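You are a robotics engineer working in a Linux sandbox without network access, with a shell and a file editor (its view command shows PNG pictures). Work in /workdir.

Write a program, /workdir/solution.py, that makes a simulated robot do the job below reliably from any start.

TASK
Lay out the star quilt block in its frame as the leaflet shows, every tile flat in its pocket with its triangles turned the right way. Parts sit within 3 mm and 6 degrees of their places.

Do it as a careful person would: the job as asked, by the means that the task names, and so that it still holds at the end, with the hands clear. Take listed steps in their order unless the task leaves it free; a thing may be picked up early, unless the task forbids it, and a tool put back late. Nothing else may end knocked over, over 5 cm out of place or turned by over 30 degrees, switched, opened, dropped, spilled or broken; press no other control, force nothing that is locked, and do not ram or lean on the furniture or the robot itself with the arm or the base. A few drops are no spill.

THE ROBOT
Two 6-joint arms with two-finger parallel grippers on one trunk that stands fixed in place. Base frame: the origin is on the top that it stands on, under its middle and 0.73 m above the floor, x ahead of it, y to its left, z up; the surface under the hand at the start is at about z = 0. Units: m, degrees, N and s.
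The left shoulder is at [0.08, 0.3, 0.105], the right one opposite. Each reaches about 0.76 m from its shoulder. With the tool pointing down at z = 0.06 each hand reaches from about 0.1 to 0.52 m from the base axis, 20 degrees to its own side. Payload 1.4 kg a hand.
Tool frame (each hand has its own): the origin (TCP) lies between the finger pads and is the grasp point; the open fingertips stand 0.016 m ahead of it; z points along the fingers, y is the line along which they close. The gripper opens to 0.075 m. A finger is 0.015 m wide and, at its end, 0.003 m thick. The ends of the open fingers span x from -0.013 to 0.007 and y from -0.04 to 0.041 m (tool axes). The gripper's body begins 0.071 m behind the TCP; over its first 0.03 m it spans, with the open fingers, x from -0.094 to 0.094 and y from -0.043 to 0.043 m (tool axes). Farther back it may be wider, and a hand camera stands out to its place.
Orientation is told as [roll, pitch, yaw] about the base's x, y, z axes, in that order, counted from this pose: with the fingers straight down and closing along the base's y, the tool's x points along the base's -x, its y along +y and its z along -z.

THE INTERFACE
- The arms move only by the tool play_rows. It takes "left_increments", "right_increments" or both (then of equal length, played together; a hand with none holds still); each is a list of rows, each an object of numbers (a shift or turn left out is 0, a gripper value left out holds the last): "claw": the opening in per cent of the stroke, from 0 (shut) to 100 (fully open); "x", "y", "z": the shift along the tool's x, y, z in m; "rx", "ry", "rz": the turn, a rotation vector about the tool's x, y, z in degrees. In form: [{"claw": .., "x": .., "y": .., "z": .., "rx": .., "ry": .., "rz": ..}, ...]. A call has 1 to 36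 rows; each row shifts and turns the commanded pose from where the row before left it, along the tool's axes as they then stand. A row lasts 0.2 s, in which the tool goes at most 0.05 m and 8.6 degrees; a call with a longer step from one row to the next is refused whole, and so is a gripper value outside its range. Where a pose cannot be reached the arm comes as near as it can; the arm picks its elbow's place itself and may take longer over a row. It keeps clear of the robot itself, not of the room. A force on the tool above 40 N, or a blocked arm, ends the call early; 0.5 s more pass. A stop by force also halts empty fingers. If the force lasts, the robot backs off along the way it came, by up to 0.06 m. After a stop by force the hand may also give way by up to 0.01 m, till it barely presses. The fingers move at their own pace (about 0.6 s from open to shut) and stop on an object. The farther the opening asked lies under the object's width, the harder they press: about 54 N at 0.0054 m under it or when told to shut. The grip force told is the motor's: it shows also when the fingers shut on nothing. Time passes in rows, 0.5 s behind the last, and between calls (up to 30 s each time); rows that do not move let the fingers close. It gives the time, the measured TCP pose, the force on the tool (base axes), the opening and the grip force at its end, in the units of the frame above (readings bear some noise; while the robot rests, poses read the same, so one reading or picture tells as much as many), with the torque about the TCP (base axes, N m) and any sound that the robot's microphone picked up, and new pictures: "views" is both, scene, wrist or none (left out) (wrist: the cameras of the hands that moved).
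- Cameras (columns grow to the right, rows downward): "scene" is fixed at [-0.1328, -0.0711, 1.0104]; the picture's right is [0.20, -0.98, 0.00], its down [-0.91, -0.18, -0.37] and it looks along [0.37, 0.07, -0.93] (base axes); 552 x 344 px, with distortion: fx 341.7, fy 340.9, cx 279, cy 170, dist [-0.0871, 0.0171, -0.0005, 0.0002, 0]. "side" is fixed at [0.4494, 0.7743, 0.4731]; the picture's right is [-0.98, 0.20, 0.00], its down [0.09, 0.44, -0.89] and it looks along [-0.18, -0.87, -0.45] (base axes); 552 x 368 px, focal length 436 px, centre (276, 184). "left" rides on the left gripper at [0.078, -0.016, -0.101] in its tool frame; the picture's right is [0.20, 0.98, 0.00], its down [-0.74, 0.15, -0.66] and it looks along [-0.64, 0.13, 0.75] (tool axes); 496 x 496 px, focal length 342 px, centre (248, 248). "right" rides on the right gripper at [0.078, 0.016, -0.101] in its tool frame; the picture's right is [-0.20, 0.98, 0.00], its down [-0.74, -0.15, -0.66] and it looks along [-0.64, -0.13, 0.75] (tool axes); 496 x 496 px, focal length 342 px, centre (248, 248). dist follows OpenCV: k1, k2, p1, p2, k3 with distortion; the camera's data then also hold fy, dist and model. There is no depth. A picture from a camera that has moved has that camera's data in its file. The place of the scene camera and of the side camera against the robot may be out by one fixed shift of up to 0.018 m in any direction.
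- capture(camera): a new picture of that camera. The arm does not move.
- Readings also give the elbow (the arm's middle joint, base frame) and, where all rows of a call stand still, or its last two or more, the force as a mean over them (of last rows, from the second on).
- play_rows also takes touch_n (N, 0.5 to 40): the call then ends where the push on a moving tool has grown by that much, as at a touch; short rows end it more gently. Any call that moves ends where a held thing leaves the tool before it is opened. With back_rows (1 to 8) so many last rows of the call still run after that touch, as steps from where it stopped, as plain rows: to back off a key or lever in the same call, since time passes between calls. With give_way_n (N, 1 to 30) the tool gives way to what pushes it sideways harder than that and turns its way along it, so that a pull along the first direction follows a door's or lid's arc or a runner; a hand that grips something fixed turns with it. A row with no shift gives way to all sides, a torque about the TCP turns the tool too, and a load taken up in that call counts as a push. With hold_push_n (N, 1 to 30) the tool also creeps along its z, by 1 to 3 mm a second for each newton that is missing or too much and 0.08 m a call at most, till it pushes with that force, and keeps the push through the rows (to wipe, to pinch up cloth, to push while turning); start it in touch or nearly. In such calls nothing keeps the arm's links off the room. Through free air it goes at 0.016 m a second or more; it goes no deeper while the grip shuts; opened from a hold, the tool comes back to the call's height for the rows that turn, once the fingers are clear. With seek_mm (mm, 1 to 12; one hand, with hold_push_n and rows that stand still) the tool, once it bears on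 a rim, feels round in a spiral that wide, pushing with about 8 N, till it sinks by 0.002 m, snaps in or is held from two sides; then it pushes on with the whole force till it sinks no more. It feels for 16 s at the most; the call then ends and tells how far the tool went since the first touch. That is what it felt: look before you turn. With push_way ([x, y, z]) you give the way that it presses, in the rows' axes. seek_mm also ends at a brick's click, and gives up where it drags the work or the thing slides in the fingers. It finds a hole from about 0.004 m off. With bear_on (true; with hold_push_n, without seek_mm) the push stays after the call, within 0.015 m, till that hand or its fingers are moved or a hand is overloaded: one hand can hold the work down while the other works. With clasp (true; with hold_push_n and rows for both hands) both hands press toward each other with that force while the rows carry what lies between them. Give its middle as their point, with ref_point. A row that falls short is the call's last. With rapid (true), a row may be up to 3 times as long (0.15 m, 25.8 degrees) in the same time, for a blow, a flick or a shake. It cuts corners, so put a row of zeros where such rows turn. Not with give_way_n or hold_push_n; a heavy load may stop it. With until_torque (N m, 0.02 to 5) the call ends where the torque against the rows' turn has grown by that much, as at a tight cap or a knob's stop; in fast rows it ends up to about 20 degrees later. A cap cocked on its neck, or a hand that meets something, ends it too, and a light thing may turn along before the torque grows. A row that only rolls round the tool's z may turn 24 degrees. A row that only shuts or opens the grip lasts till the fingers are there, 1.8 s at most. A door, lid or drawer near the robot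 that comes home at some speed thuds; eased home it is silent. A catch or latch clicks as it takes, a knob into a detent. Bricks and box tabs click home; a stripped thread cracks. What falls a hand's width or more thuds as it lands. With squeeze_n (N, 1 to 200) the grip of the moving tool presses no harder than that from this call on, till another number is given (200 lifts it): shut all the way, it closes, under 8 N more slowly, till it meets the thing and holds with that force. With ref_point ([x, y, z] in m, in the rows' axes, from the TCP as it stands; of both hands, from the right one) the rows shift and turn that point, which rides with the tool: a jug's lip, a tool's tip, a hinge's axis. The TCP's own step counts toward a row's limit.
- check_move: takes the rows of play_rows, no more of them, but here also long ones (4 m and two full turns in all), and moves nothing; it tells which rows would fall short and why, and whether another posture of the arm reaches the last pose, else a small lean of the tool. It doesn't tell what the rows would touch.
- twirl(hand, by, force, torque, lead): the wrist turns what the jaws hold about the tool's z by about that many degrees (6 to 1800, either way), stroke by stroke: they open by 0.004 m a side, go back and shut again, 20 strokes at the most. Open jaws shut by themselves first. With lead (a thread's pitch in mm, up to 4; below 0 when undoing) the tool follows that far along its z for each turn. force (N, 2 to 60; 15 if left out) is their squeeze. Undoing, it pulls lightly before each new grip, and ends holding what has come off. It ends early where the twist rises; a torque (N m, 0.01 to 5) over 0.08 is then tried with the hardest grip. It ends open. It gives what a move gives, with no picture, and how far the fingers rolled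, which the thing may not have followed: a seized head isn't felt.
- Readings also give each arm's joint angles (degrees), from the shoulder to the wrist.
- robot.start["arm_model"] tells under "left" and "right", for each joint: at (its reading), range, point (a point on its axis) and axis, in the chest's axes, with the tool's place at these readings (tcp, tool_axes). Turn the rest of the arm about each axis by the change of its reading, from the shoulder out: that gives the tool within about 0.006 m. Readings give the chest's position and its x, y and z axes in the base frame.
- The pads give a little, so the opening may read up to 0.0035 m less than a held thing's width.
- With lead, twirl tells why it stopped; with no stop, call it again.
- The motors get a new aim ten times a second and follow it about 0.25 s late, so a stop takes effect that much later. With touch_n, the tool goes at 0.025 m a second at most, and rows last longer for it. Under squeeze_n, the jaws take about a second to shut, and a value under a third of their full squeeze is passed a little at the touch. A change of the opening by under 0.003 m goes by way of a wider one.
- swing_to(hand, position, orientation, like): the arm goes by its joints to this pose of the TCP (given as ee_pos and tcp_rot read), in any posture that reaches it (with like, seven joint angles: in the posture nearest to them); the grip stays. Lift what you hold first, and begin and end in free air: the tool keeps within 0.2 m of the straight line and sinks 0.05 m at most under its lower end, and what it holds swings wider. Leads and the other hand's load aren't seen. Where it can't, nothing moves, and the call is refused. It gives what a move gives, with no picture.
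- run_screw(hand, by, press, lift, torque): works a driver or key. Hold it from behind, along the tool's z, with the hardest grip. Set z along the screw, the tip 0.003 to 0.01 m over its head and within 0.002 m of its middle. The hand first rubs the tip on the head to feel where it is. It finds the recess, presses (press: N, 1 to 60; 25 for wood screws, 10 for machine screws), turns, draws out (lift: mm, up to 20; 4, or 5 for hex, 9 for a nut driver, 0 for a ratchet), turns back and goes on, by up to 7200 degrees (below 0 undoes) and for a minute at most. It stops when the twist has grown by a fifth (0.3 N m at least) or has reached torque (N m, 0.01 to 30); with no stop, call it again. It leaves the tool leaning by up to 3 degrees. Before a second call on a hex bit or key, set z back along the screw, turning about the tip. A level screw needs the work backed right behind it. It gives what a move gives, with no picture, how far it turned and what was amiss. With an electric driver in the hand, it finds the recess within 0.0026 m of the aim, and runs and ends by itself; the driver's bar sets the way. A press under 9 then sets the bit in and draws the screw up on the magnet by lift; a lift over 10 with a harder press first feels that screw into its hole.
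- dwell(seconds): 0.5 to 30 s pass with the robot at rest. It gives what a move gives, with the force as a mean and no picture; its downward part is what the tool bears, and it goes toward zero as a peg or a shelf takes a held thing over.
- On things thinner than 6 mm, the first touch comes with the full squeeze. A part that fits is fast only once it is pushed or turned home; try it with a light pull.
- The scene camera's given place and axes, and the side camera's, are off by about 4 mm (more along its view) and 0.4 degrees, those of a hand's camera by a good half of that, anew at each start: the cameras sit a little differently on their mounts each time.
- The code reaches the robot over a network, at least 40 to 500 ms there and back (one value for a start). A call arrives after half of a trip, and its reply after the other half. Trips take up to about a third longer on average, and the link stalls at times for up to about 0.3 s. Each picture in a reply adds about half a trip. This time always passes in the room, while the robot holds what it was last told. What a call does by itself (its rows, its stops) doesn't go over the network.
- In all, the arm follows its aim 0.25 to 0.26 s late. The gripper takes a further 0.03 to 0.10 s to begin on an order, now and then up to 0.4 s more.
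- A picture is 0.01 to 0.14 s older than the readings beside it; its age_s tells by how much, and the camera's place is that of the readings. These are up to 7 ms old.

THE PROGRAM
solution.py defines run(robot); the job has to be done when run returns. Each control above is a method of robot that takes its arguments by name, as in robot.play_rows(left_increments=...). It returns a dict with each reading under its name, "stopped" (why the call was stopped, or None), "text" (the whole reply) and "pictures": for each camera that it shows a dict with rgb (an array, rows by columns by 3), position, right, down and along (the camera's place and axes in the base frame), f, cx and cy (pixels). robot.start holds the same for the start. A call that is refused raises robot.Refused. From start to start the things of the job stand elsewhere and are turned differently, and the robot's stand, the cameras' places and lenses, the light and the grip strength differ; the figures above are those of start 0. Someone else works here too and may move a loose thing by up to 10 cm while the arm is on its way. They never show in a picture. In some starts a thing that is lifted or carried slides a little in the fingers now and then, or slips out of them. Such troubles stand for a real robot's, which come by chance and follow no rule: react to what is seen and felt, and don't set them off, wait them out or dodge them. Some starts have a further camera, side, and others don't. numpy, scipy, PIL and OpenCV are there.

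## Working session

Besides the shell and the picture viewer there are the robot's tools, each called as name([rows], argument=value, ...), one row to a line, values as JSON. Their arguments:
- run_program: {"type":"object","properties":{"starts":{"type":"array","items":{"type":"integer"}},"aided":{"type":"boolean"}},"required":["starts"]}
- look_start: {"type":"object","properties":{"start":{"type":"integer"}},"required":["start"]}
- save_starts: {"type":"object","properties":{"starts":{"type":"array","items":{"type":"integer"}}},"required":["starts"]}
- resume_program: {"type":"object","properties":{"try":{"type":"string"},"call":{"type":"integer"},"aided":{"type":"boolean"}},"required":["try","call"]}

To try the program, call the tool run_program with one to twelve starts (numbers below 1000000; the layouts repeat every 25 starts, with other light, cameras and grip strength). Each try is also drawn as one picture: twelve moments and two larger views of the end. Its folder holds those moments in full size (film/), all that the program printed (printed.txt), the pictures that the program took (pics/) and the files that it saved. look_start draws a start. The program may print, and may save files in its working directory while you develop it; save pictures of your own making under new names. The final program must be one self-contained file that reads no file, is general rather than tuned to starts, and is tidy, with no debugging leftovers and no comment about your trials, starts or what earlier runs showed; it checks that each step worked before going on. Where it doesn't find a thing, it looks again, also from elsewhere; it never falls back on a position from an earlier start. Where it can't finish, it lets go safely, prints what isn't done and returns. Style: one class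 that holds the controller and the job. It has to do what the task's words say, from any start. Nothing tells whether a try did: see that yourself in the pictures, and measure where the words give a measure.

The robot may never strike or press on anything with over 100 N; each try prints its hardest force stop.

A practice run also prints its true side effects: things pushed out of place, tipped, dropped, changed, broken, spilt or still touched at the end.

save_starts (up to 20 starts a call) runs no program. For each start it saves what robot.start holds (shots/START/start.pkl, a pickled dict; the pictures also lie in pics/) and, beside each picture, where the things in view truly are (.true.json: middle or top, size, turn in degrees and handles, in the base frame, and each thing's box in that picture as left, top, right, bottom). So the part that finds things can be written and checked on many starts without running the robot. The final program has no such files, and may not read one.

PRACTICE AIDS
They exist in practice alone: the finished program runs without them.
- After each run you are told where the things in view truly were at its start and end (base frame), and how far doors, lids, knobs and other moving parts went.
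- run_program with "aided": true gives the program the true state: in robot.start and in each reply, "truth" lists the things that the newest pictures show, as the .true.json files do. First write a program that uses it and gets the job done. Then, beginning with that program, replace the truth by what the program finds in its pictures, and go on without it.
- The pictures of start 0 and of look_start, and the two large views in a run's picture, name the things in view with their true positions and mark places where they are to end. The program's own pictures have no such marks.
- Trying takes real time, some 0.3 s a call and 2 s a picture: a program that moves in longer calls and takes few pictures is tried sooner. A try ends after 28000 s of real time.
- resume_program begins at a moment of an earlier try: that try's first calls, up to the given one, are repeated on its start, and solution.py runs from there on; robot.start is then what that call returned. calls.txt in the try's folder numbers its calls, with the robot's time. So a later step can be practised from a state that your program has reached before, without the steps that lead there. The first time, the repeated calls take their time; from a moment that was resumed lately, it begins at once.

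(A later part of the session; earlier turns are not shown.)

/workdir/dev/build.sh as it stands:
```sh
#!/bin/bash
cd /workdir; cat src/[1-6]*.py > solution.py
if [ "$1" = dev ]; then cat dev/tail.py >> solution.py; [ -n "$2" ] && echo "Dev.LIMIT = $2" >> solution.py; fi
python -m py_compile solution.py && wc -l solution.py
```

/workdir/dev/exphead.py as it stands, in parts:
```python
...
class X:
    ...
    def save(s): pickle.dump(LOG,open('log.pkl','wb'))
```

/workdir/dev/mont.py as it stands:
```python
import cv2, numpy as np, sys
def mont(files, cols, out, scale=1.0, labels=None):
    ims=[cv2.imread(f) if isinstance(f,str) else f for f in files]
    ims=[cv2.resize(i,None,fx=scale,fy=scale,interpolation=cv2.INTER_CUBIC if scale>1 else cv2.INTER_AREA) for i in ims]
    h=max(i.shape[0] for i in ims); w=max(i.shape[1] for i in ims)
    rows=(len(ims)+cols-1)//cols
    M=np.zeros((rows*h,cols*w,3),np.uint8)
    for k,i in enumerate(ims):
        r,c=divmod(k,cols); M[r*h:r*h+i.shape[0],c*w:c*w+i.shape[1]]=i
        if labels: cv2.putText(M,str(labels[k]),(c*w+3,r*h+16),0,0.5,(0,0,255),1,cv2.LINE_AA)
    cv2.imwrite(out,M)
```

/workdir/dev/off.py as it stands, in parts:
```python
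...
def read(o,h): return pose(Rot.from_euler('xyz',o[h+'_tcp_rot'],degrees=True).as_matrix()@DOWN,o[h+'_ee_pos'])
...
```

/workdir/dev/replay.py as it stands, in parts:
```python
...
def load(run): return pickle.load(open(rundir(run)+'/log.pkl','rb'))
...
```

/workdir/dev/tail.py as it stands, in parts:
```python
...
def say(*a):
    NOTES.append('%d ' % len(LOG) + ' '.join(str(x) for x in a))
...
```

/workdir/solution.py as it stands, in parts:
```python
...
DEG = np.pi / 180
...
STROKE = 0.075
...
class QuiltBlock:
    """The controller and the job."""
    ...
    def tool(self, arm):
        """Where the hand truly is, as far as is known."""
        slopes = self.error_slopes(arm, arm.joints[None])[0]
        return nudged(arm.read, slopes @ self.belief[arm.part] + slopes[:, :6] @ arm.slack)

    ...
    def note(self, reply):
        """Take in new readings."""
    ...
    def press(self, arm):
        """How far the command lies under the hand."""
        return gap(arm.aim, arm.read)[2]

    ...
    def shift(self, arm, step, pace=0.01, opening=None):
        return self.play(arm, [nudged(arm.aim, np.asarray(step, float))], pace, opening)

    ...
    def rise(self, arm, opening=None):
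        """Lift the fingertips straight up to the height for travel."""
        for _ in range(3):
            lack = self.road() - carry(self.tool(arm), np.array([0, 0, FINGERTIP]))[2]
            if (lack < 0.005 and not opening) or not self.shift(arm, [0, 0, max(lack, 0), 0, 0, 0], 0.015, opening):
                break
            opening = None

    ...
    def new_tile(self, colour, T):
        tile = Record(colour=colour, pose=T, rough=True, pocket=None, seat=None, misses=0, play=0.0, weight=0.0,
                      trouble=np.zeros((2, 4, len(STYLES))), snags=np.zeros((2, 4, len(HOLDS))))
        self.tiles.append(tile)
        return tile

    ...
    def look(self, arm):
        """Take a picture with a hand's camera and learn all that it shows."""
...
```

```bash
cd /workdir; python - <<'E'
from PIL import Image
ims=[Image.open(f'runs/{r}/film.png').crop((0,600,1280,1000)) for r in ('006_start13','007_start13')]
o=Image.new('RGB',(1280,800))
for i,m in enumerate(ims): o.paste(m,(0,400*i))
o.save('view/a.png')
E
```

```text
(no output)
```

View /workdir/view/a.png

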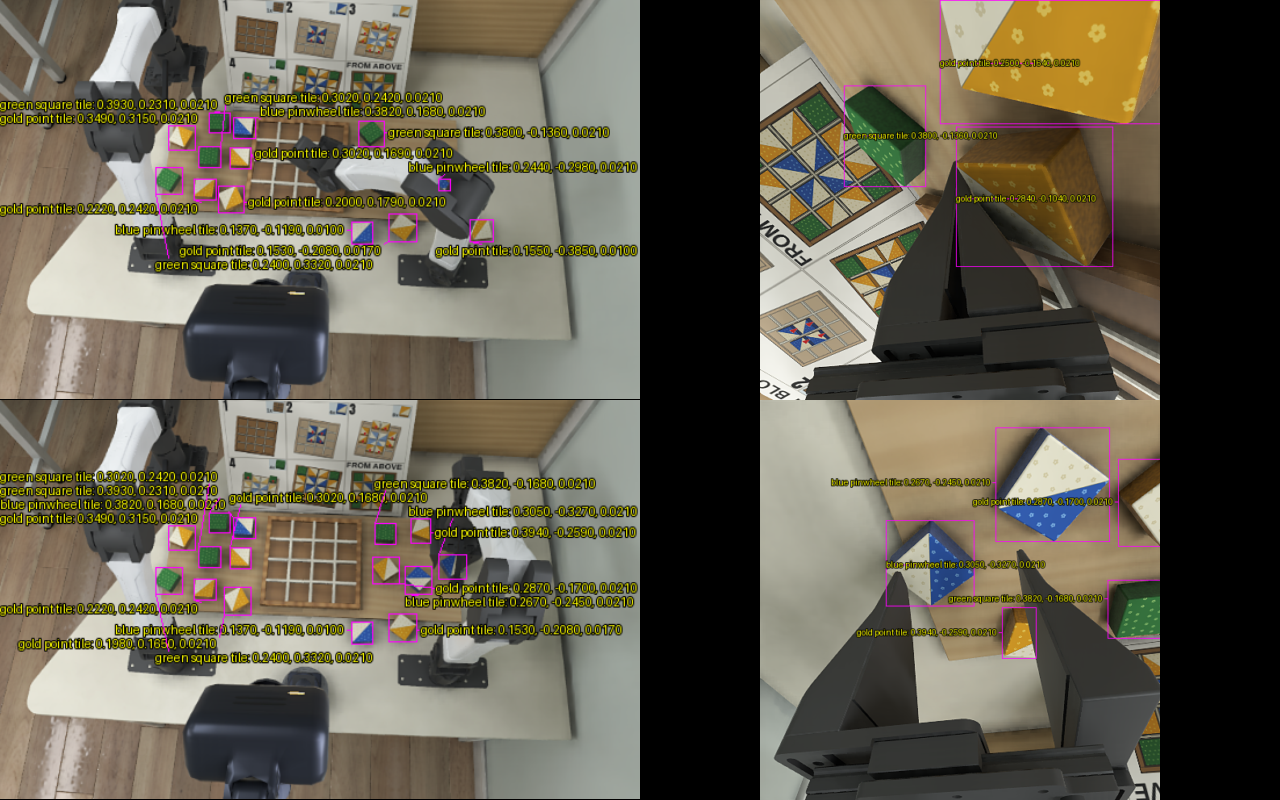

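```bash
cd /workdir/dev; cat > judge.py <<'E'
"""judge.py < lines 'start x y yaw x y yaw ...' (mm, deg; blue, gold, green in the reply's order)."""
import sys,pickle,numpy as np
FY=pickle.load(open('/workdir/dev/fy.pkl','rb'))
WANT={(1,1):('b',90),(1,-1):('b',0),(-1,1):('b',180),(-1,-1):('b',-90),(3,1):('o',-90),(3,-1):('o',0),(1,3):('o',90),(1,-3):('o',180),(-1,3):('o',0),(-1,-3):('o',-90),(-3,1):('o',180),(-3,-1):('o',90)}
for l in sys.stdin:
    v=list(map(float,l.split()))
    if not v: continue
    s=int(v[0]); A=np.array(v[1:]).reshape(16,3); P=A[:,:2]-[302,FY[s%25]*1000]
    K=(np.round((P-26.25)/52.5)*2+1).astype(int); off=P-K*26.25; ok=len({tuple(k) for k in K})==16; dy=[]
    for c,k,y in zip('bbbboooooooogggg',K,A[:,2]):
        w=WANT.get(tuple(k),('g',0)); ok&=w[0]==c; per=90 if c=='g' else 360; dy.append(abs((y-w[1]+per/2)%per-per/2))
    print(s,'pattern',ok,'worst turn %.0f'%max(dy),'frame creep',off.mean(0).round(1),'worst in pocket %.1f'%np.hypot(*(off-off.mean(0)).T).max(),'worst vs first stand %.1f'%np.hypot(*off.T).max())
E
python judge.py <<'E'
74 278 -226 -90 277 -174 180 331 -174 90 331 -227 0 279 -122 0 331 -122 90 329 -279 180 382 -228 0 224 -225 90 278 -280 -90 383 -175 -90 225 -173 179 225 -120 179 384 -121 180 383 -279 0 224 -279 89
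75 276 26 180 276 -25 -90 329 -26 0 328 28 90 381 -24 0 327 79 90 276 80 0 223 -25 90 329 -78 180 275 -78 -90 223 26 180 380 28 -90 223 -79 90 381 -79 180 381 79 0 222 80 0
76 275 -176 180 276 -228 -90 329 -228 0 329 -176 90 277 -122 0 382 -227 0 224 -175 180 224 -228 90 276 -281 -89 329 -123 90 382 -176 -90 330 -281 180 222 -123 0 380 -122 180 382 -281 91 223 -281 -89
77 330 -73 90 276 -127 -90 328 -127 0 276 -74 180 383 -75 -90 382 -126 0 276 -179 -90 224 -126 90 330 -21 90 330 -180 180 276 -21 0 224 -75 180 382 -21 -90 382 -180 180 224 -180 90 225 -21 -90
78 274 126 180 276 73 -89 328 74 0 327 127 90 326 180 90 275 21 -90 329 21 180 380 75 0 222 74 90 222 126 180 275 179 0 381 127 -90 222 20 180 380 21 -179 380 180 180 221 179 -90
79 275 -226 -90 275 -172 180 328 -173 90 329 -226 0 381 -174 -90 382 -225 0 222 -225 90 329 -277 180 328 -120 90 275 -278 -90 274 -120 0 222 -174 180 223 -120 180 223 -279 90 380 -120 90 381 -279 -90
80 328 -226 0 276 -175 180 328 -173 90 275 -227 -90 328 -121 90 381 -175 -90 224 -226 90 276 -279 -90 382 -227 0 328 -280 180 277 -121 0 224 -173 180 223 -121 89 223 -280 90 380 -121 90 382 -279 90
81 329 -176 0 277 -123 180 329 -124 90 276 -177 -90 382 -176 0 277 -229 -90 225 -176 90 224 -125 180 382 -124 -90 330 -229 -179 276 -71 0 330 -71 90 381 -70 0 225 -230 90 381 -229 180 224 -71 180
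82 329 -226 0 277 -227 -90 277 -175 180 328 -175 90 276 -122 0 382 -175 -90 328 -280 180 330 -122 90 224 -226 90 223 -174 180 382 -227 0 277 -280 -90 224 -120 -90 382 -121 0 223 -280 90 382 -279 -90
83 331 128 90 276 74 -90 330 74 0 277 127 180 329 180 90 330 22 180 383 128 -90 224 76 90 383 75 0 276 22 -90 278 179 0 225 128 180 224 22 90 382 21 180 224 181 180 383 180 180
84 329 -128 0 330 -74 90 277 -128 -90 276 -74 180 330 -22 90 329 -180 180 276 -22 0 223 -127 90 382 -75 -90 277 -180 -90 224 -75 180 381 -126 0 382 -181 0 223 -179 180 224 -21 90 382 -21 179
85 329 -126 0 328 -75 90 276 -126 -90 275 -74 180 382 -125 0 328 -20 90 277 -22 0 223 -127 90 330 -180 180 277 -180 -90 223 -73 180 382 -74 -90 382 -20 180 223 -180 180 222 -21 90 382 -179 -90
E
cat > moved.py <<'E'
"""moved.py RUNS: tiles that jumped while no hand was near (aided runs)."""
from replay import *
for pat in sys.argv[1:]:
  for d in sorted(glob.glob(f'/workdir/runs/{pat}*/log.pkl')):
    L=pickle.load(open(d,'rb'))
    known=[dict(t) for t in L[0][2].get('truth',[])]; first=None
    for i,(n,k,o) in enumerate(L[:70]):
        if n!='capture': continue
        for t in o.get('truth',[]):
            c=np.array(t['centre'])
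            if c[2]>0.024: continue
            m=[u for u in known if u['name']==t['name'] and np.hypot(*(np.array(u['centre'])-c)[:2])<0.004]
            if not m:
                known.append(t)
                if len(known)>16 and first is None: first=(i,t['name'][:5],t['centre'])
    if first: print(d.split('/')[-2],first)
E
python moved.py 011 018 020
```

```text
74 pattern True worst turn 1 frame creep [ 2.  -0.2] worst in pocket 2.0 worst vs first stand 3.3
75 pattern True worst turn 0 frame creep [-0.1  0.8] worst in pocket 1.5 worst vs first stand 2.3
76 pattern True worst turn 1 frame creep [ 0.5 -1.8] worst in pocket 1.8 worst vs first stand 2.9
77 pattern True worst turn 0 frame creep [ 1.  -0.4] worst in pocket 1.5 worst vs first stand 2.6
78 pattern True worst turn 1 frame creep [-0.9  0.2] worst in pocket 1.7 worst vs first stand 2.6
79 pattern True worst turn 0 frame creep [-0.3  0.8] worst in pocket 1.6 worst vs first stand 2.2
80 pattern True worst turn 1 frame creep [ 0.2 -0.2] worst in pocket 1.2 worst vs first stand 1.5
81 pattern True worst turn 1 frame creep [ 1.  -0.1] worst in pocket 1.5 worst vs first stand 2.2
82 pattern True worst turn 0 frame creep [ 0.8 -0.6] worst in pocket 1.8 worst vs first stand 1.9
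83 pattern True worst turn 0 frame creep [1.4 1.1] worst in pocket 1.5 worst vs first stand 3.3
84 pattern True worst turn 1 frame creep [ 0.8 -0.8] worst in pocket 1.5 worst vs first stand 2.6
85 pattern True worst turn 0 frame creep [ 0.4 -0.1] worst in pocket 1.7 worst vs first stand 2.2
011_start31 (5, 'block', [0.302, -0.15, 0.019])
011_start48 (8, 'blue ', [0.387, 0.157, 0.021])
018_start51 (5, 'block', [0.302, -0.2, 0.019])
018_start54 (5, 'block', [0.302, -0.2, 0.019])
018_start55 (5, 'block', [0.302, -0.2, 0.019])
018_start58 (66, 'blue ', [0.306, -0.144, 0.021])
018_start59 (46, 'blue ', [0.251, -0.255, 0.021])
018_start60 (30, 'blue ', [0.322, 0.065, 0.021])
020_start63 (68, 'blue ', [0.134, -0.042, 0.01])
020_start65 (5, 'block', [0.302, -0.05, 0.019])
020_start69 (32, 'blue ', [0.12, 0.035, 0.01])
020_start72 (15, 'block', [0.302, -0.1, 0.019])
```

```bash
cd /workdir/dev; python - <<'E'
from replay import *
L=load('020_start64')
for i in range(149,161):
    n,k,o=L[i]; h='right' if 'right_increments' in k or k.get('camera')=='right' else 'left'
    print(i,n,str(list(k.values())[0])[:70],o.get(h+'_ee_pos'),o.get(h+'_width'),o.get(h+'_ft_force'),[t['centre'] for t in o.get('truth',[]) if abs(t['centre'][2]-.029)<.002][:3])
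E
```

```text
149 capture right None None None [[0.275, -0.226, 0.029], [0.329, -0.174, 0.029], [0.328, -0.226, 0.029]]
150 play_rows [{'x': 0.00035449911096093747, 'y': -7.442735151781954e-05, 'z': 0.002 [0.275, -0.1736, 0.047] 0.0429 [0.2, -0.3, 3.8] [[0.275, -0.226, 0.029], [0.329, -0.174, 0.029], [0.328, -0.226, 0.029]]
151 play_rows [{'x': 0.0003677685388442653, 'y': -0.00016805288695899423, 'z': 0.002 [0.2749, -0.1745, 0.0436] 0.0429 [1.0, 1.4, 3.4] [[0.275, -0.226, 0.029], [0.329, -0.174, 0.029], [0.328, -0.226, 0.029]]
152 capture right None None None [[0.275, -0.226, 0.029], [0.329, -0.174, 0.029], [0.328, -0.226, 0.029]]
153 play_rows [{'claw': 50.53333333333334}] [0.2749, -0.1744, 0.0435] 0.0431 [0.9, 0.0, 6.1] [[0.275, -0.226, 0.029], [0.329, -0.174, 0.029], [0.328, -0.226, 0.029]]
154 play_rows [{'claw': 54.97777777777779}] [0.2749, -0.1744, 0.0435] 0.0436 [0.6, 0.6, 5.5] [[0.275, -0.226, 0.029], [0.329, -0.174, 0.029], [0.328, -0.226, 0.029]]
155 play_rows [{'claw': 59.42222222222223}] [0.2755, -0.1744, 0.0431] 0.0449 [0.8, 2.2, 4.2] [[0.275, -0.227, 0.029], [0.329, -0.175, 0.029], [0.328, -0.227, 0.029]]
156 play_rows [{'claw': 63.86666666666667}] [0.276, -0.1735, 0.0431] 0.048 [1.5, 1.1, 4.1] [[0.275, -0.227, 0.029], [0.329, -0.175, 0.029], [0.328, -0.227, 0.029]]
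157 play_rows [{'x': -0.0008200116013105996, 'y': -2.766581922869493e-06, 'z': -0.00 [0.2746, -0.1741, 0.0632] 0.048 [-1.3, -0.7, -1.9] [[0.275, -0.227, 0.029], [0.329, -0.175, 0.029], [0.328, -0.227, 0.029]]
158 play_rows [{'x': -0.0015219966236406368, 'y': -5.134961918729086e-06, 'z': -0.00 [0.274, -0.1741, 0.082] 0.0748 [2.6, 0.1, -1.7] [[0.275, -0.227, 0.029], [0.329, -0.175, 0.029], [0.328, -0.227, 0.029]]
159 capture right None None None [[0.275, -0.227, 0.029], [0.329, -0.175, 0.029], [0.328, -0.227, 0.029]]
160 check_move [{'x': -0.006016783014008209, 'y': 0.014286314685938578, 'z': 0.004504 None None None [[0.275, -0.227, 0.029], [0.329, -0.175, 0.029], [0.328, -0.227, 0.029]]
```

```bash
cd /workdir/dev; cat > phase.py <<'E'
"""phase.py RUN: frame creep by the call of an insertion (aided runs)."""
from replay import *
import re
def seated(tr): return np.array([t['centre'][:2] for t in tr if abs(t['centre'][2]-0.029)<0.0006 and t['tilt']<2]).reshape(-1,2)*1000
def move(L,i):
    a,b=seated(L[i-1][2].get('truth',[])),seated(L[i][2].get('truth',[]))
    if not len(a) or not len(b): return None
    d=b[:,None]-a[None]; m=np.linalg.norm(d,axis=2)<5
    return d[m].mean(0) if m.sum()>=3 else None
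R={}; big=[]
for d in sorted(glob.glob('/workdir/runs/%s*/'%sys.argv[1])):
    run=d.split('/')[-2]; L=load(run)
    for l in open(d+'notes.txt'):
        m=re.match(r'(\d+)  let go \((\S+) (\S+) .*seated',l)
        if not m: continue
        c=int(m[1])-1; j=max(j for j in range(c) if L[j][0]=='capture'); h=L[c][1]['camera']
        yaw=L[j+1][2][h+'_tcp_rot'][2]; ax=0 if abs(abs(yaw)-90)<45 else 1
        for i in range(j-2,c):
            v=move(L,i)
            if v is None or L[i][0]!='play_rows': continue
            R.setdefault(i-j,[]).append((v[ax],v[1-ax],*v))
            if np.abs(v).max()>0.4:
                P=lambda k:np.array(L[k][2][h+'_ee_pos'])*1000
                p=max(k for k in range(i) if L[k][0]=='play_rows')
                big.append('%s %d ph%d ax%d creep %s hand %s w %.1f>%.1f F %s'%(run[-2:],i,i-j,ax,v,P(i)-P(p),L[p][2][h+'_width']*1000,L[i][2][h+'_width']*1000,L[p][2][h+'_ft_force']))
for k in sorted(R):
    A=np.array(R[k]); print(k,len(A),'rms along/across closing',np.sqrt((A[:,:2]**2).mean(0)).round(3),'mean xy',A[:,2:].mean(0).round(3))
print('\n'.join(big[:int(sys.argv[2]) if len(sys.argv)>2 else 30]))
E
python phase.py 020
```

```text
-2 98 rms along/across closing [0.   0.01] mean xy [ 0. -0.]
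-1 153 rms along/across closing [0.01 0.  ] mean xy [ 0. -0.]
1 162 rms along/across closing [0.02 0.02] mean xy [ 0. -0.]
2 162 rms along/across closing [0.02 0.02] mean xy [0. 0.]
3 162 rms along/across closing [0.27 0.08] mean xy [ 0.01 -0.  ]
4 162 rms along/across closing [0.   0.01] mean xy [ 0. -0.]
5 162 rms along/across closing [0.04 0.  ] mean xy [-0. -0.]
6 162 rms along/across closing [0. 0.] mean xy [0. 0.]
62 434 ph3 ax0 creep [0.46 0.  ] hand [ 0.2  0.9 -0.5] w 43.5>44.2 F [0.4, -0.3, 2.1]
63 545 ph3 ax0 creep [ 0.64 -0.09] hand [ 0.   0.7 -0.6] w 43.3>44.5 F [-0.4, 0.6, 3.0]
63 707 ph3 ax1 creep [ 0.   -0.42] hand [-0.3  0.5 -1. ] w 43.3>44.9 F [1.6, -1.2, 2.2]
64 155 ph3 ax1 creep [ 0. -1.] hand [ 0.6  0.  -0.4] w 43.6>44.9 F [0.6, 0.6, 5.5]
65 622 ph3 ax0 creep [-0.42  0.  ] hand [-1.4  0.4 -1.2] w 43.4>45.0 F [0.9, 0.5, 3.7]
66 169 ph3 ax1 creep [0.25 1.  ] hand [-0.1 -0.3 -0.1] w 43.4>44.3 F [1.4, -1.3, 3.1]
66 547 ph3 ax0 creep [-1.    0.09] hand [-0.4  0.8 -1.9] w 43.4>44.2 F [1.1, -1.6, 2.5]
67 139 ph3 ax0 creep [0.67 0.  ] hand [-0.6 -0.1  0.2] w 43.5>45.2 F [-0.7, 1.7, -0.9]
68 148 ph3 ax0 creep [-0.5  -0.25] hand [ 0.2 -0.1 -1.1] w 43.2>44.3 F [-1.0, -0.1, 2.3]
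69 191 ph3 ax1 creep [ 0. -1.] hand [-0.3  0.8 -1.5] w 43.7>45.0 F [-0.8, -0.1, 2.6]
69 550 ph3 ax1 creep [0.18 0.45] hand [ 0.2  0.  -0.2] w 43.5>44.9 F [0.6, 0.2, 1.8]
69 657 ph3 ax1 creep [ 0.   -0.54] hand [0.3 0.4 0.2] w 43.7>44.9 F [-0.2, 0.4, 1.0]
70 495 ph3 ax1 creep [ 0.   -0.45] hand [-0.1  0.3 -0.2] w 43.5>44.9 F [-0.4, 1.3, 1.2]
70 604 ph3 ax0 creep [0.67 0.25] hand [-0.8  0.3 -0.7] w 43.5>44.4 F [0.3, -0.4, 1.8]
72 164 ph3 ax0 creep [0.67 0.33] hand [1.6 0.9 0. ] w 43.7>45.1 F [1.0, 0.1, 2.4]
72 197 ph3 ax1 creep [0.25 1.  ] hand [-0.3 -0.1 -0.3] w 43.5>44.4 F [0.1, 0.0, 2.5]
72 666 ph3 ax0 creep [ 0.71 -0.07] hand [-0.8 -0.1 -1.2] w 43.7>44.6 F [0.4, 0.3, 6.1]
72 705 ph3 ax0 creep [-0.6  0.2] hand [ 0.8  0.5 -0.2] w 43.7>45.3 F [2.1, -1.0, 1.6]
73 428 ph3 ax0 creep [-0.5  0. ] hand [ 0.8  1.2 -2.7] w 43.5>44.3 F [-0.2, 0.2, 3.5]
```

```bash
cd /workdir/dev; cat > t60.py <<'E'
from replay import *
import re
def seated(tr): return np.array([t['centre'][:2] for t in tr if abs(t['centre'][2]-0.029)<0.0006 and t['tilt']<2]).reshape(-1,2)*1000
rows=[]
for d in sorted(glob.glob('/workdir/runs/%s*/'%sys.argv[1])):
    run=d.split('/')[-2]; L=load(run); have=set(); lines=open(d+'notes.txt').read().split('\n')
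    for n,l in enumerate(lines):
        m=re.match(r'(\d+)  let go \((\S+) (\S+) .*seated',l)
        if not m: continue
        p=(round((float(m[2])+78.75)/52.5),round((float(m[3])+78.75)/52.5))
        c=int(m[1])-1; j=max(j for j in range(c) if L[j][0]=='capture'); h=L[c][1]['camera']
        yaw=L[j+1][2][h+'_tcp_rot'][2]; ax=0 if abs(abs(yaw)-90)<45 else 1
        e=np.eye(2,dtype=int)[ax]; nb=[tuple(np.array(p)+s*e) in have for s in (-1,1)]; have.add(p)
        hm=re.search(r'held True \((\S+) (\S+)',lines[n-2]); off=float(hm[1+ax])+78.75-p[ax]*52.5 if hm else np.nan
        a,b=seated(L[j+2][2]['truth']),seated(L[j+3][2]['truth'])
        if len(a)<2 or not len(b): continue
        dd=b[:,None]-a[None]; mm=np.linalg.norm(dd,axis=2)<5
        P=lambda k:np.array(L[k][2][h+'_ee_pos'])*1000
        rows.append((ax,*nb,dd[mm].mean(0)[ax],(P(j+3)-P(j+2))[ax],off,*[L[j+k][2][h+'_width']*1000 for k in (1,2,3,4)],*[L[j+k][2][h+'_finger_force'] for k in (1,2,3,4)],*[L[j+k][2]['clock']-L[j+k-1][2]['clock'] for k in (2,3,4)],mm.sum()))
A=np.array(rows,float)
for nm in (0,1):
    for npl in (0,1):
        m=(A[:,1]==nm)&(A[:,2]==npl)
        if m.sum()>1: print('nb-',nm,'nb+',npl,'n',m.sum(),'creep %.2f sd %.2f'%(A[m,3].mean(),A[m,3].std()),'hand %.2f sd %.2f'%(A[m,4].mean(),A[m,4].std()),'corr off',np.corrcoef(A[m,3],np.nan_to_num(A[m,5]))[0,1].round(2))
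print('width',A[:,6:10].mean(0),A[:,6:10].std(0),'force',A[:,10:14].mean(0),A[:,10:14].std(0),'dt',A[:,14:17].mean(0),A[:,14:17].std(0))
print(np.histogram(A[:,8],np.arange(43.95,45.6,.1))[0])
E
python t60.py 020
```

```text
nb- 0 nb+ 0 n 69 creep -0.01 sd 0.13 hand -0.02 sd 0.51 corr off -0.25
nb- 0 nb+ 1 n 49 creep 0.19 sd 0.27 hand -0.61 sd 0.38 corr off 0.01
nb- 1 nb+ 0 n 55 creep -0.16 sd 0.29 hand 0.34 sd 0.46 corr off 0.1
width [43.05 43.5  44.66 47.93] [0.13 0.12 0.32 0.3 ] force [41.41 16.48  0.18  0.07] [9.66 2.64 0.25 0.07] dt [1.21 1.35 1.2 ] [0.26 0.14 0.25]
[ 3  6 12 14 15 27  5 19  5 26 21 13  5  1  1  0]
```

```bash
cd /workdir
cat > dev/rel_exp.py <<'E'
import numpy as np
np.set_printoptions(suppress=True,precision=2,linewidth=160)
H='right'
V={'A':[-5,-1.67,1.67,5],'B':[-5,-1.9,4.5],'C':[-6.2,-3.1,0,3.1],'D':[-5.7,-2.6,0.5,4.0],'E':['s2',4.0],'F':[-5.4,-2.3,0.8,4.2]}
ORDER='CDBEA'
def seated(o): return np.array([t['centre'][:2] for t in o['truth'] if abs(t['centre'][2]-0.029)<0.0016 and t['tilt']<3]).reshape(-1,2)*1000
def run(robot):
    def grip(w,**k): return robot.play_rows(**{H+'_increments':[{'claw':w/0.75}]},**k)
    o=grip(30); w0=o[H+'_width']*1000
    for name in ORDER:
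        print(name)
        for s in V[name]:
            p=grip(30,squeeze_n=float(s[1:])) if isinstance(s,str) else grip(w0+s)
            print('  ',s,'w %.1f f %.1f'%(p[H+'_width']*1000,p[H+'_finger_force']),'hand',(np.array(p[H+'_ee_pos'])-o[H+'_ee_pos'])*1000,'tiles',(seated(p)-seated(o)).mean(0),'dt %.1f'%(p['clock']-o['clock'])); o=p
        p=grip(30,squeeze_n=200); print('   regrip',(np.array(p[H+'_ee_pos'])-o[H+'_ee_pos'])*1000,(seated(p)-seated(o)).mean(0)); o=p
E
cp dev/rel_exp.py solution.py; sed -n 150,154p runs/020_start64/calls.txt
```

```text
150 172.7 s play_rows
151 173.7 s play_rows
152 173.8 s capture
153 175.4 s play_rows
154 176.2 s play_rows
```

resume_program(try="020_start64", call=152, aided=true)

```text
start 64: the program ran to its end; ended at 199 s after 23 calls; force stops 0; side effects: star blue3 is still touched; picture: runs/022_start64/film.png
truly, at the start (base frame, m): blue pinwheel tile middle [0.225, -0.354, 0.021], turned -73.0 degrees; blue pinwheel tile middle [0.331, -0.469, 0.021], turned -106.0 degrees; blue pinwheel tile middle [0.319, -0.559, 0.017], turned -151.0 degrees; blue pinwheel tile middle [0.382, -0.032, 0.021], turned -91.0 degrees; gold point tile middle [0.222, 0.042, 0.021], turned 0.0 degrees; gold point tile middle [0.41, -0.483, 0.021], turned 159.0 degrees; gold point tile middle [0.222, -0.032, 0.021], turned -93.0 degrees; gold point tile middle [0.302, -0.368, 0.021], turned 2.0 degrees; gold point tile middle [0.237, -0.564, 0.017], turned 155.0 degrees; gold point tile middle [0.139, -0.423, 0.01], turned 0.0 degrees; gold point tile middle [0.334, 0.114, 0.021], turned 99.0 degrees; gold point tile middle [0.302, -0.032, 0.021], turned -89.0 degrees; green square tile middle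 [0.427, 0.065, 0.021], turned 75.0 degrees; green square tile middle [0.382, -0.368, 0.021], turned 177.0 degrees; green square tile middle [0.302, 0.042, 0.021], turned -178.0 degrees; green square tile middle [0.222, 0.116, 0.021], turned -177.0 degrees
truly, at the end (base frame, m): blue pinwheel tile middle [0.275, -0.225, 0.029], turned -90.0 degrees; blue pinwheel tile middle [0.329, -0.172, 0.029], turned 90.0 degrees; blue pinwheel tile middle [0.328, -0.225, 0.029], turned 1.0 degrees; blue pinwheel tile middle [0.275, -0.171, 0.029], turned 180.0 degrees; gold point tile middle [0.222, 0.042, 0.021], turned 0.0 degrees; gold point tile middle [0.41, -0.483, 0.021], turned 159.0 degrees; gold point tile middle [0.222, -0.032, 0.021], turned -93.0 degrees; gold point tile middle [0.302, -0.368, 0.021], turned 2.0 degrees; gold point tile middle [0.237, -0.564, 0.017], turned 155.0 degrees; gold point tile middle [0.139, -0.423, 0.01], turned 0.0 degrees; gold point tile middle [0.334, 0.114, 0.021], turned 99.0 degrees; gold point tile middle [0.302, -0.032, 0.021], turned -89.0 degrees; green square tile middle [0.427, 0.065, 0.021], turned 75.0 degrees; green square tile middle [0.382, -0.368, 0.021], turned 177.0 degrees; green square tile middle [0.302, 0.042, 0.021], turned -178.0 degrees; green square tile middle [0.222, 0.116, 0.021], turned -177.0 degrees
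C
   -6.2 w 42.9 f 54.1 hand [0. 0. 0.] tiles [0. 0.] dt 0.9
   -3.1 w 43.3 f 23.4 hand [0.  0.1 0. ] tiles [ 0.   -0.25] dt 0.8
   0 w 43.6 f 20.9 hand [ 0.2  0.7 -0.4] tiles [0. 0.] dt 1.4
   3.1 w 45.8 f 0.0 hand [0.5 0.7 0. ] tiles [0.  0.5] dt 1.3
   regrip [-0.1 -0.5 -0.4] [0. 0.]
D
   -5.7 w 43.1 f 54.3 hand [0. 0. 0.] tiles [0. 0.] dt 0.8
   -2.6 w 43.3 f 23.1 hand [-0.2  0.3  0. ] tiles [0. 0.] dt 0.9
   0.5 w 44.0 f 3.4 hand [ 0.3 -0.5 -0.1] tiles [ 0.   -0.25] dt 1.4
   4.0 w 46.9 f 0.1 hand [0.2 0.4 0.1] tiles [0. 0.] dt 0.8
   regrip [ 0.1 -0.8 -0.1] [0. 0.]
B
   -5 w 43.1 f 33.8 hand [ 0.   0.2 -0.1] tiles [0. 0.] dt 1.4
   -1.9 w 43.3 f 17.8 hand [0. 0. 0.] tiles [0. 0.] dt 0.9
   4.5 w 47.5 f 0.1 hand [0.4 2.  0.8] tiles [0.   0.25] dt 1.3
   regrip [ 0.  -1.2 -0.7] [0.  0.5]
E
   s2 w 44.0 f 4.9 hand [-0.5  0.6  0.3] tiles [0. 0.] dt 1.3
   4.0 w 47.3 f 0.1 hand [1.8 1.7 0. ] tiles [0.  0.5] dt 1.4
   regrip [ 0.2 -1.3 -0.1] [0.   0.25]
A
   -5 w 43.3 f 33.6 hand [0.  0.1 0.1] tiles [0. 0.] dt 1.3
   -1.67 w 43.6 f 17.0 hand [ 0.1 -0.1  0. ] tiles [0. 0.] dt 1.3
   1.67 w 44.9 f 0.0 hand [0.2 0.4 0.1] tiles [0. 0.] dt 1.4
   5 w 48.0 f 0.1 hand [0.6 0.5 0.2] tiles [0. 0.] dt 0.8
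   regrip [-0.4 -0.5 -0.1] [0. 0.]
```

```bash
cd /workdir/dev; cp good_v3.py ../solution.py; cat > t61.py <<'E'
from replay import *
import re
def seated(tr): return np.array([t['centre'][:2] for t in tr if abs(t['centre'][2]-0.029)<0.0006 and t['tilt']<2]).reshape(-1,2)*1000
R={}
for d in sorted(glob.glob('/workdir/runs/%s*/'%sys.argv[1])):
    run=d.split('/')[-2]; L=load(run); have=set(); lines=open(d+'notes.txt').read().split('\n'); var='-'
    for n,l in enumerate(lines):
        if 'VARIANT' in l: var=l.split()[-1]
        m=re.match(r'(\d+)  let go \((\S+) (\S+) .*seated',l)
        if not m: continue
        p=(round((float(m[2])+78.75)/52.5),round((float(m[3])+78.75)/52.5))
        c=int(m[1])-1; j=max(j for j in range(c) if L[j][0]=='capture'); h=L[c][1]['camera']
        yaw=L[j+1][2][h+'_tcp_rot'][2]; ax=0 if abs(abs(yaw)-90)<45 else 1
        e=np.eye(2,dtype=int)[ax]; nb=[tuple(np.array(p)+s*e) in have for s in (-1,1)]; have.add(p)
        P=lambda k:np.array(L[max(q for q in range(k+1) if L[q][0]=='play_rows')][2][h+'_ee_pos'])*1000
        for k in range(j+1,c):
            a,b=seated(L[k-1][2]['truth']),seated(L[k][2]['truth'])
            if len(a)<2 or not len(b) or nb[0]==nb[1]: continue
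            dd=b[:,None]-a[None]; mm=np.linalg.norm(dd,axis=2)<5; s=1 if nb[1] else -1
            if mm.sum(): R.setdefault((var,k-j),[]).append((s*dd[mm].mean(0)[ax],s*(P(k)-P(k-1))[ax],L[k][2][h+'_width']*1000,L[k][2][h+'_finger_force']))
for k in sorted(R):
    A=np.array(R[k])
    if len(A)>4: print(k,'n',len(A),'towards neighbour: creep %.2f sd %.2f hand %.2f sd %.2f  width %.1f force %.0f'%(A[:,0].mean(),A[:,0].std(),A[:,1].mean(),A[:,1].std(),A[:,2].mean(),A[:,3].mean()))
E
for r in 011 018 020; do echo $r; grep -h -A9 'def let_go' ../runs/${r}_start*/solution.py | head -10 | grep -i -E 'opening|claw'; python t61.py $r; done
```

```text
011
        self.set_grip(arm, max(arm.opening + 0.004, 0.0495))
        self.rise(arm, opening=STROKE)
('-', 1) n 115 towards neighbour: creep 0.27 sd 0.25 hand -1.40 sd 0.80  width 49.8 force 0
('-', 2) n 115 towards neighbour: creep -0.00 sd 0.01 hand 0.87 sd 0.96  width 49.8 force 0
('-', 3) n 115 towards neighbour: creep 0.00 sd 0.00 hand 0.11 sd 0.57  width 75.0 force 0
018
        self.set_grip(arm, *arm.opening + np.linspace(-0.005, 0.0053, 4))
        self.rise(arm, opening=STROKE)
('-', 1) n 107 towards neighbour: creep 0.19 sd 0.26 hand -0.58 sd 0.71  width 48.2 force 0
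('-', 2) n 107 towards neighbour: creep 0.00 sd 0.03 hand 0.38 sd 0.86  width 48.2 force 0
('-', 3) n 107 towards neighbour: creep 0.00 sd 0.00 hand 0.02 sd 0.74  width 75.0 force 0
020
        for opening in arm.opening + np.linspace(-0.005, 0.005, 4):
            self.set_grip(arm, opening)
        self.rise(arm, opening=STROKE)
('-', 1) n 104 towards neighbour: creep 0.00 sd 0.01 hand 0.05 sd 0.22  width 43.0 force 41
('-', 2) n 104 towards neighbour: creep -0.00 sd 0.01 hand -0.02 sd 0.18  width 43.5 force 16
('-', 3) n 104 towards neighbour: creep 0.17 sd 0.28 hand -0.47 sd 0.44  width 44.7 force 0
('-', 4) n 104 towards neighbour: creep 0.00 sd 0.00 hand 0.11 sd 0.41  width 47.9 force 0
('-', 5) n 104 towards neighbour: creep 0.01 sd 0.05 hand 0.07 sd 0.79  width 47.9 force 0
('-', 6) n 104 towards neighbour: creep 0.00 sd 0.00 hand 0.12 sd 0.60  width 74.9 force 0
```

```bash
cd /workdir; dev/build.sh dev; cat >> solution.py <<'E'

def let_go(self, arm):
    tile = self.new_tile(arm.held.colour, self.tool(arm) @ arm.held.grip)
    tile.rough, arm.held = False, None
    self.nv = getattr(self, 'nv', int(abs(arm.read[1, 3]) * 1e4)) + 1
    v = 'BJQS'[np.random.default_rng(self.nv).integers(4)]; say('VARIANT', v); w = arm.opening
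    def rows(r, **k): self.note(self.robot.play_rows(**{arm.hand + '_increments': r}, **k))
    claw = lambda d: 100 * float(w + d * 1e-3) / STROKE
    if v == 'B':
        for d in (-5, -1.9, 3.9): rows([{'claw': claw(d)}])
    if v == 'Q':
        for d in (-5.7, -2.6, 0.5, 3.9): rows([{'claw': claw(d)}])
    if v == 'J':
        rows([{'claw': 40}], squeeze_n=1); rows([{'claw': claw(4.4)}], squeeze_n=200)
    if v == 'S':
        rows([{'claw': claw(d), 'z': 2e-5 * (-1) ** i} for i, d in enumerate(np.linspace(-5, 4.4, 10))])
    self.shift(arm, [0, 0, 0.022 + max(0, self.press(arm)), 0, 0, 0], pace=0.006)
    self.rise(arm, opening=STROKE)
    self.doubt[-3:, -3:] += np.diag([0.0005, 0.0005, 0.2 * DEG]) ** 2
    self.look(arm)
    return tile
QuiltBlock.let_go = let_go
E
python -m py_compile solution.py
```

```text
1606 solution.py
```

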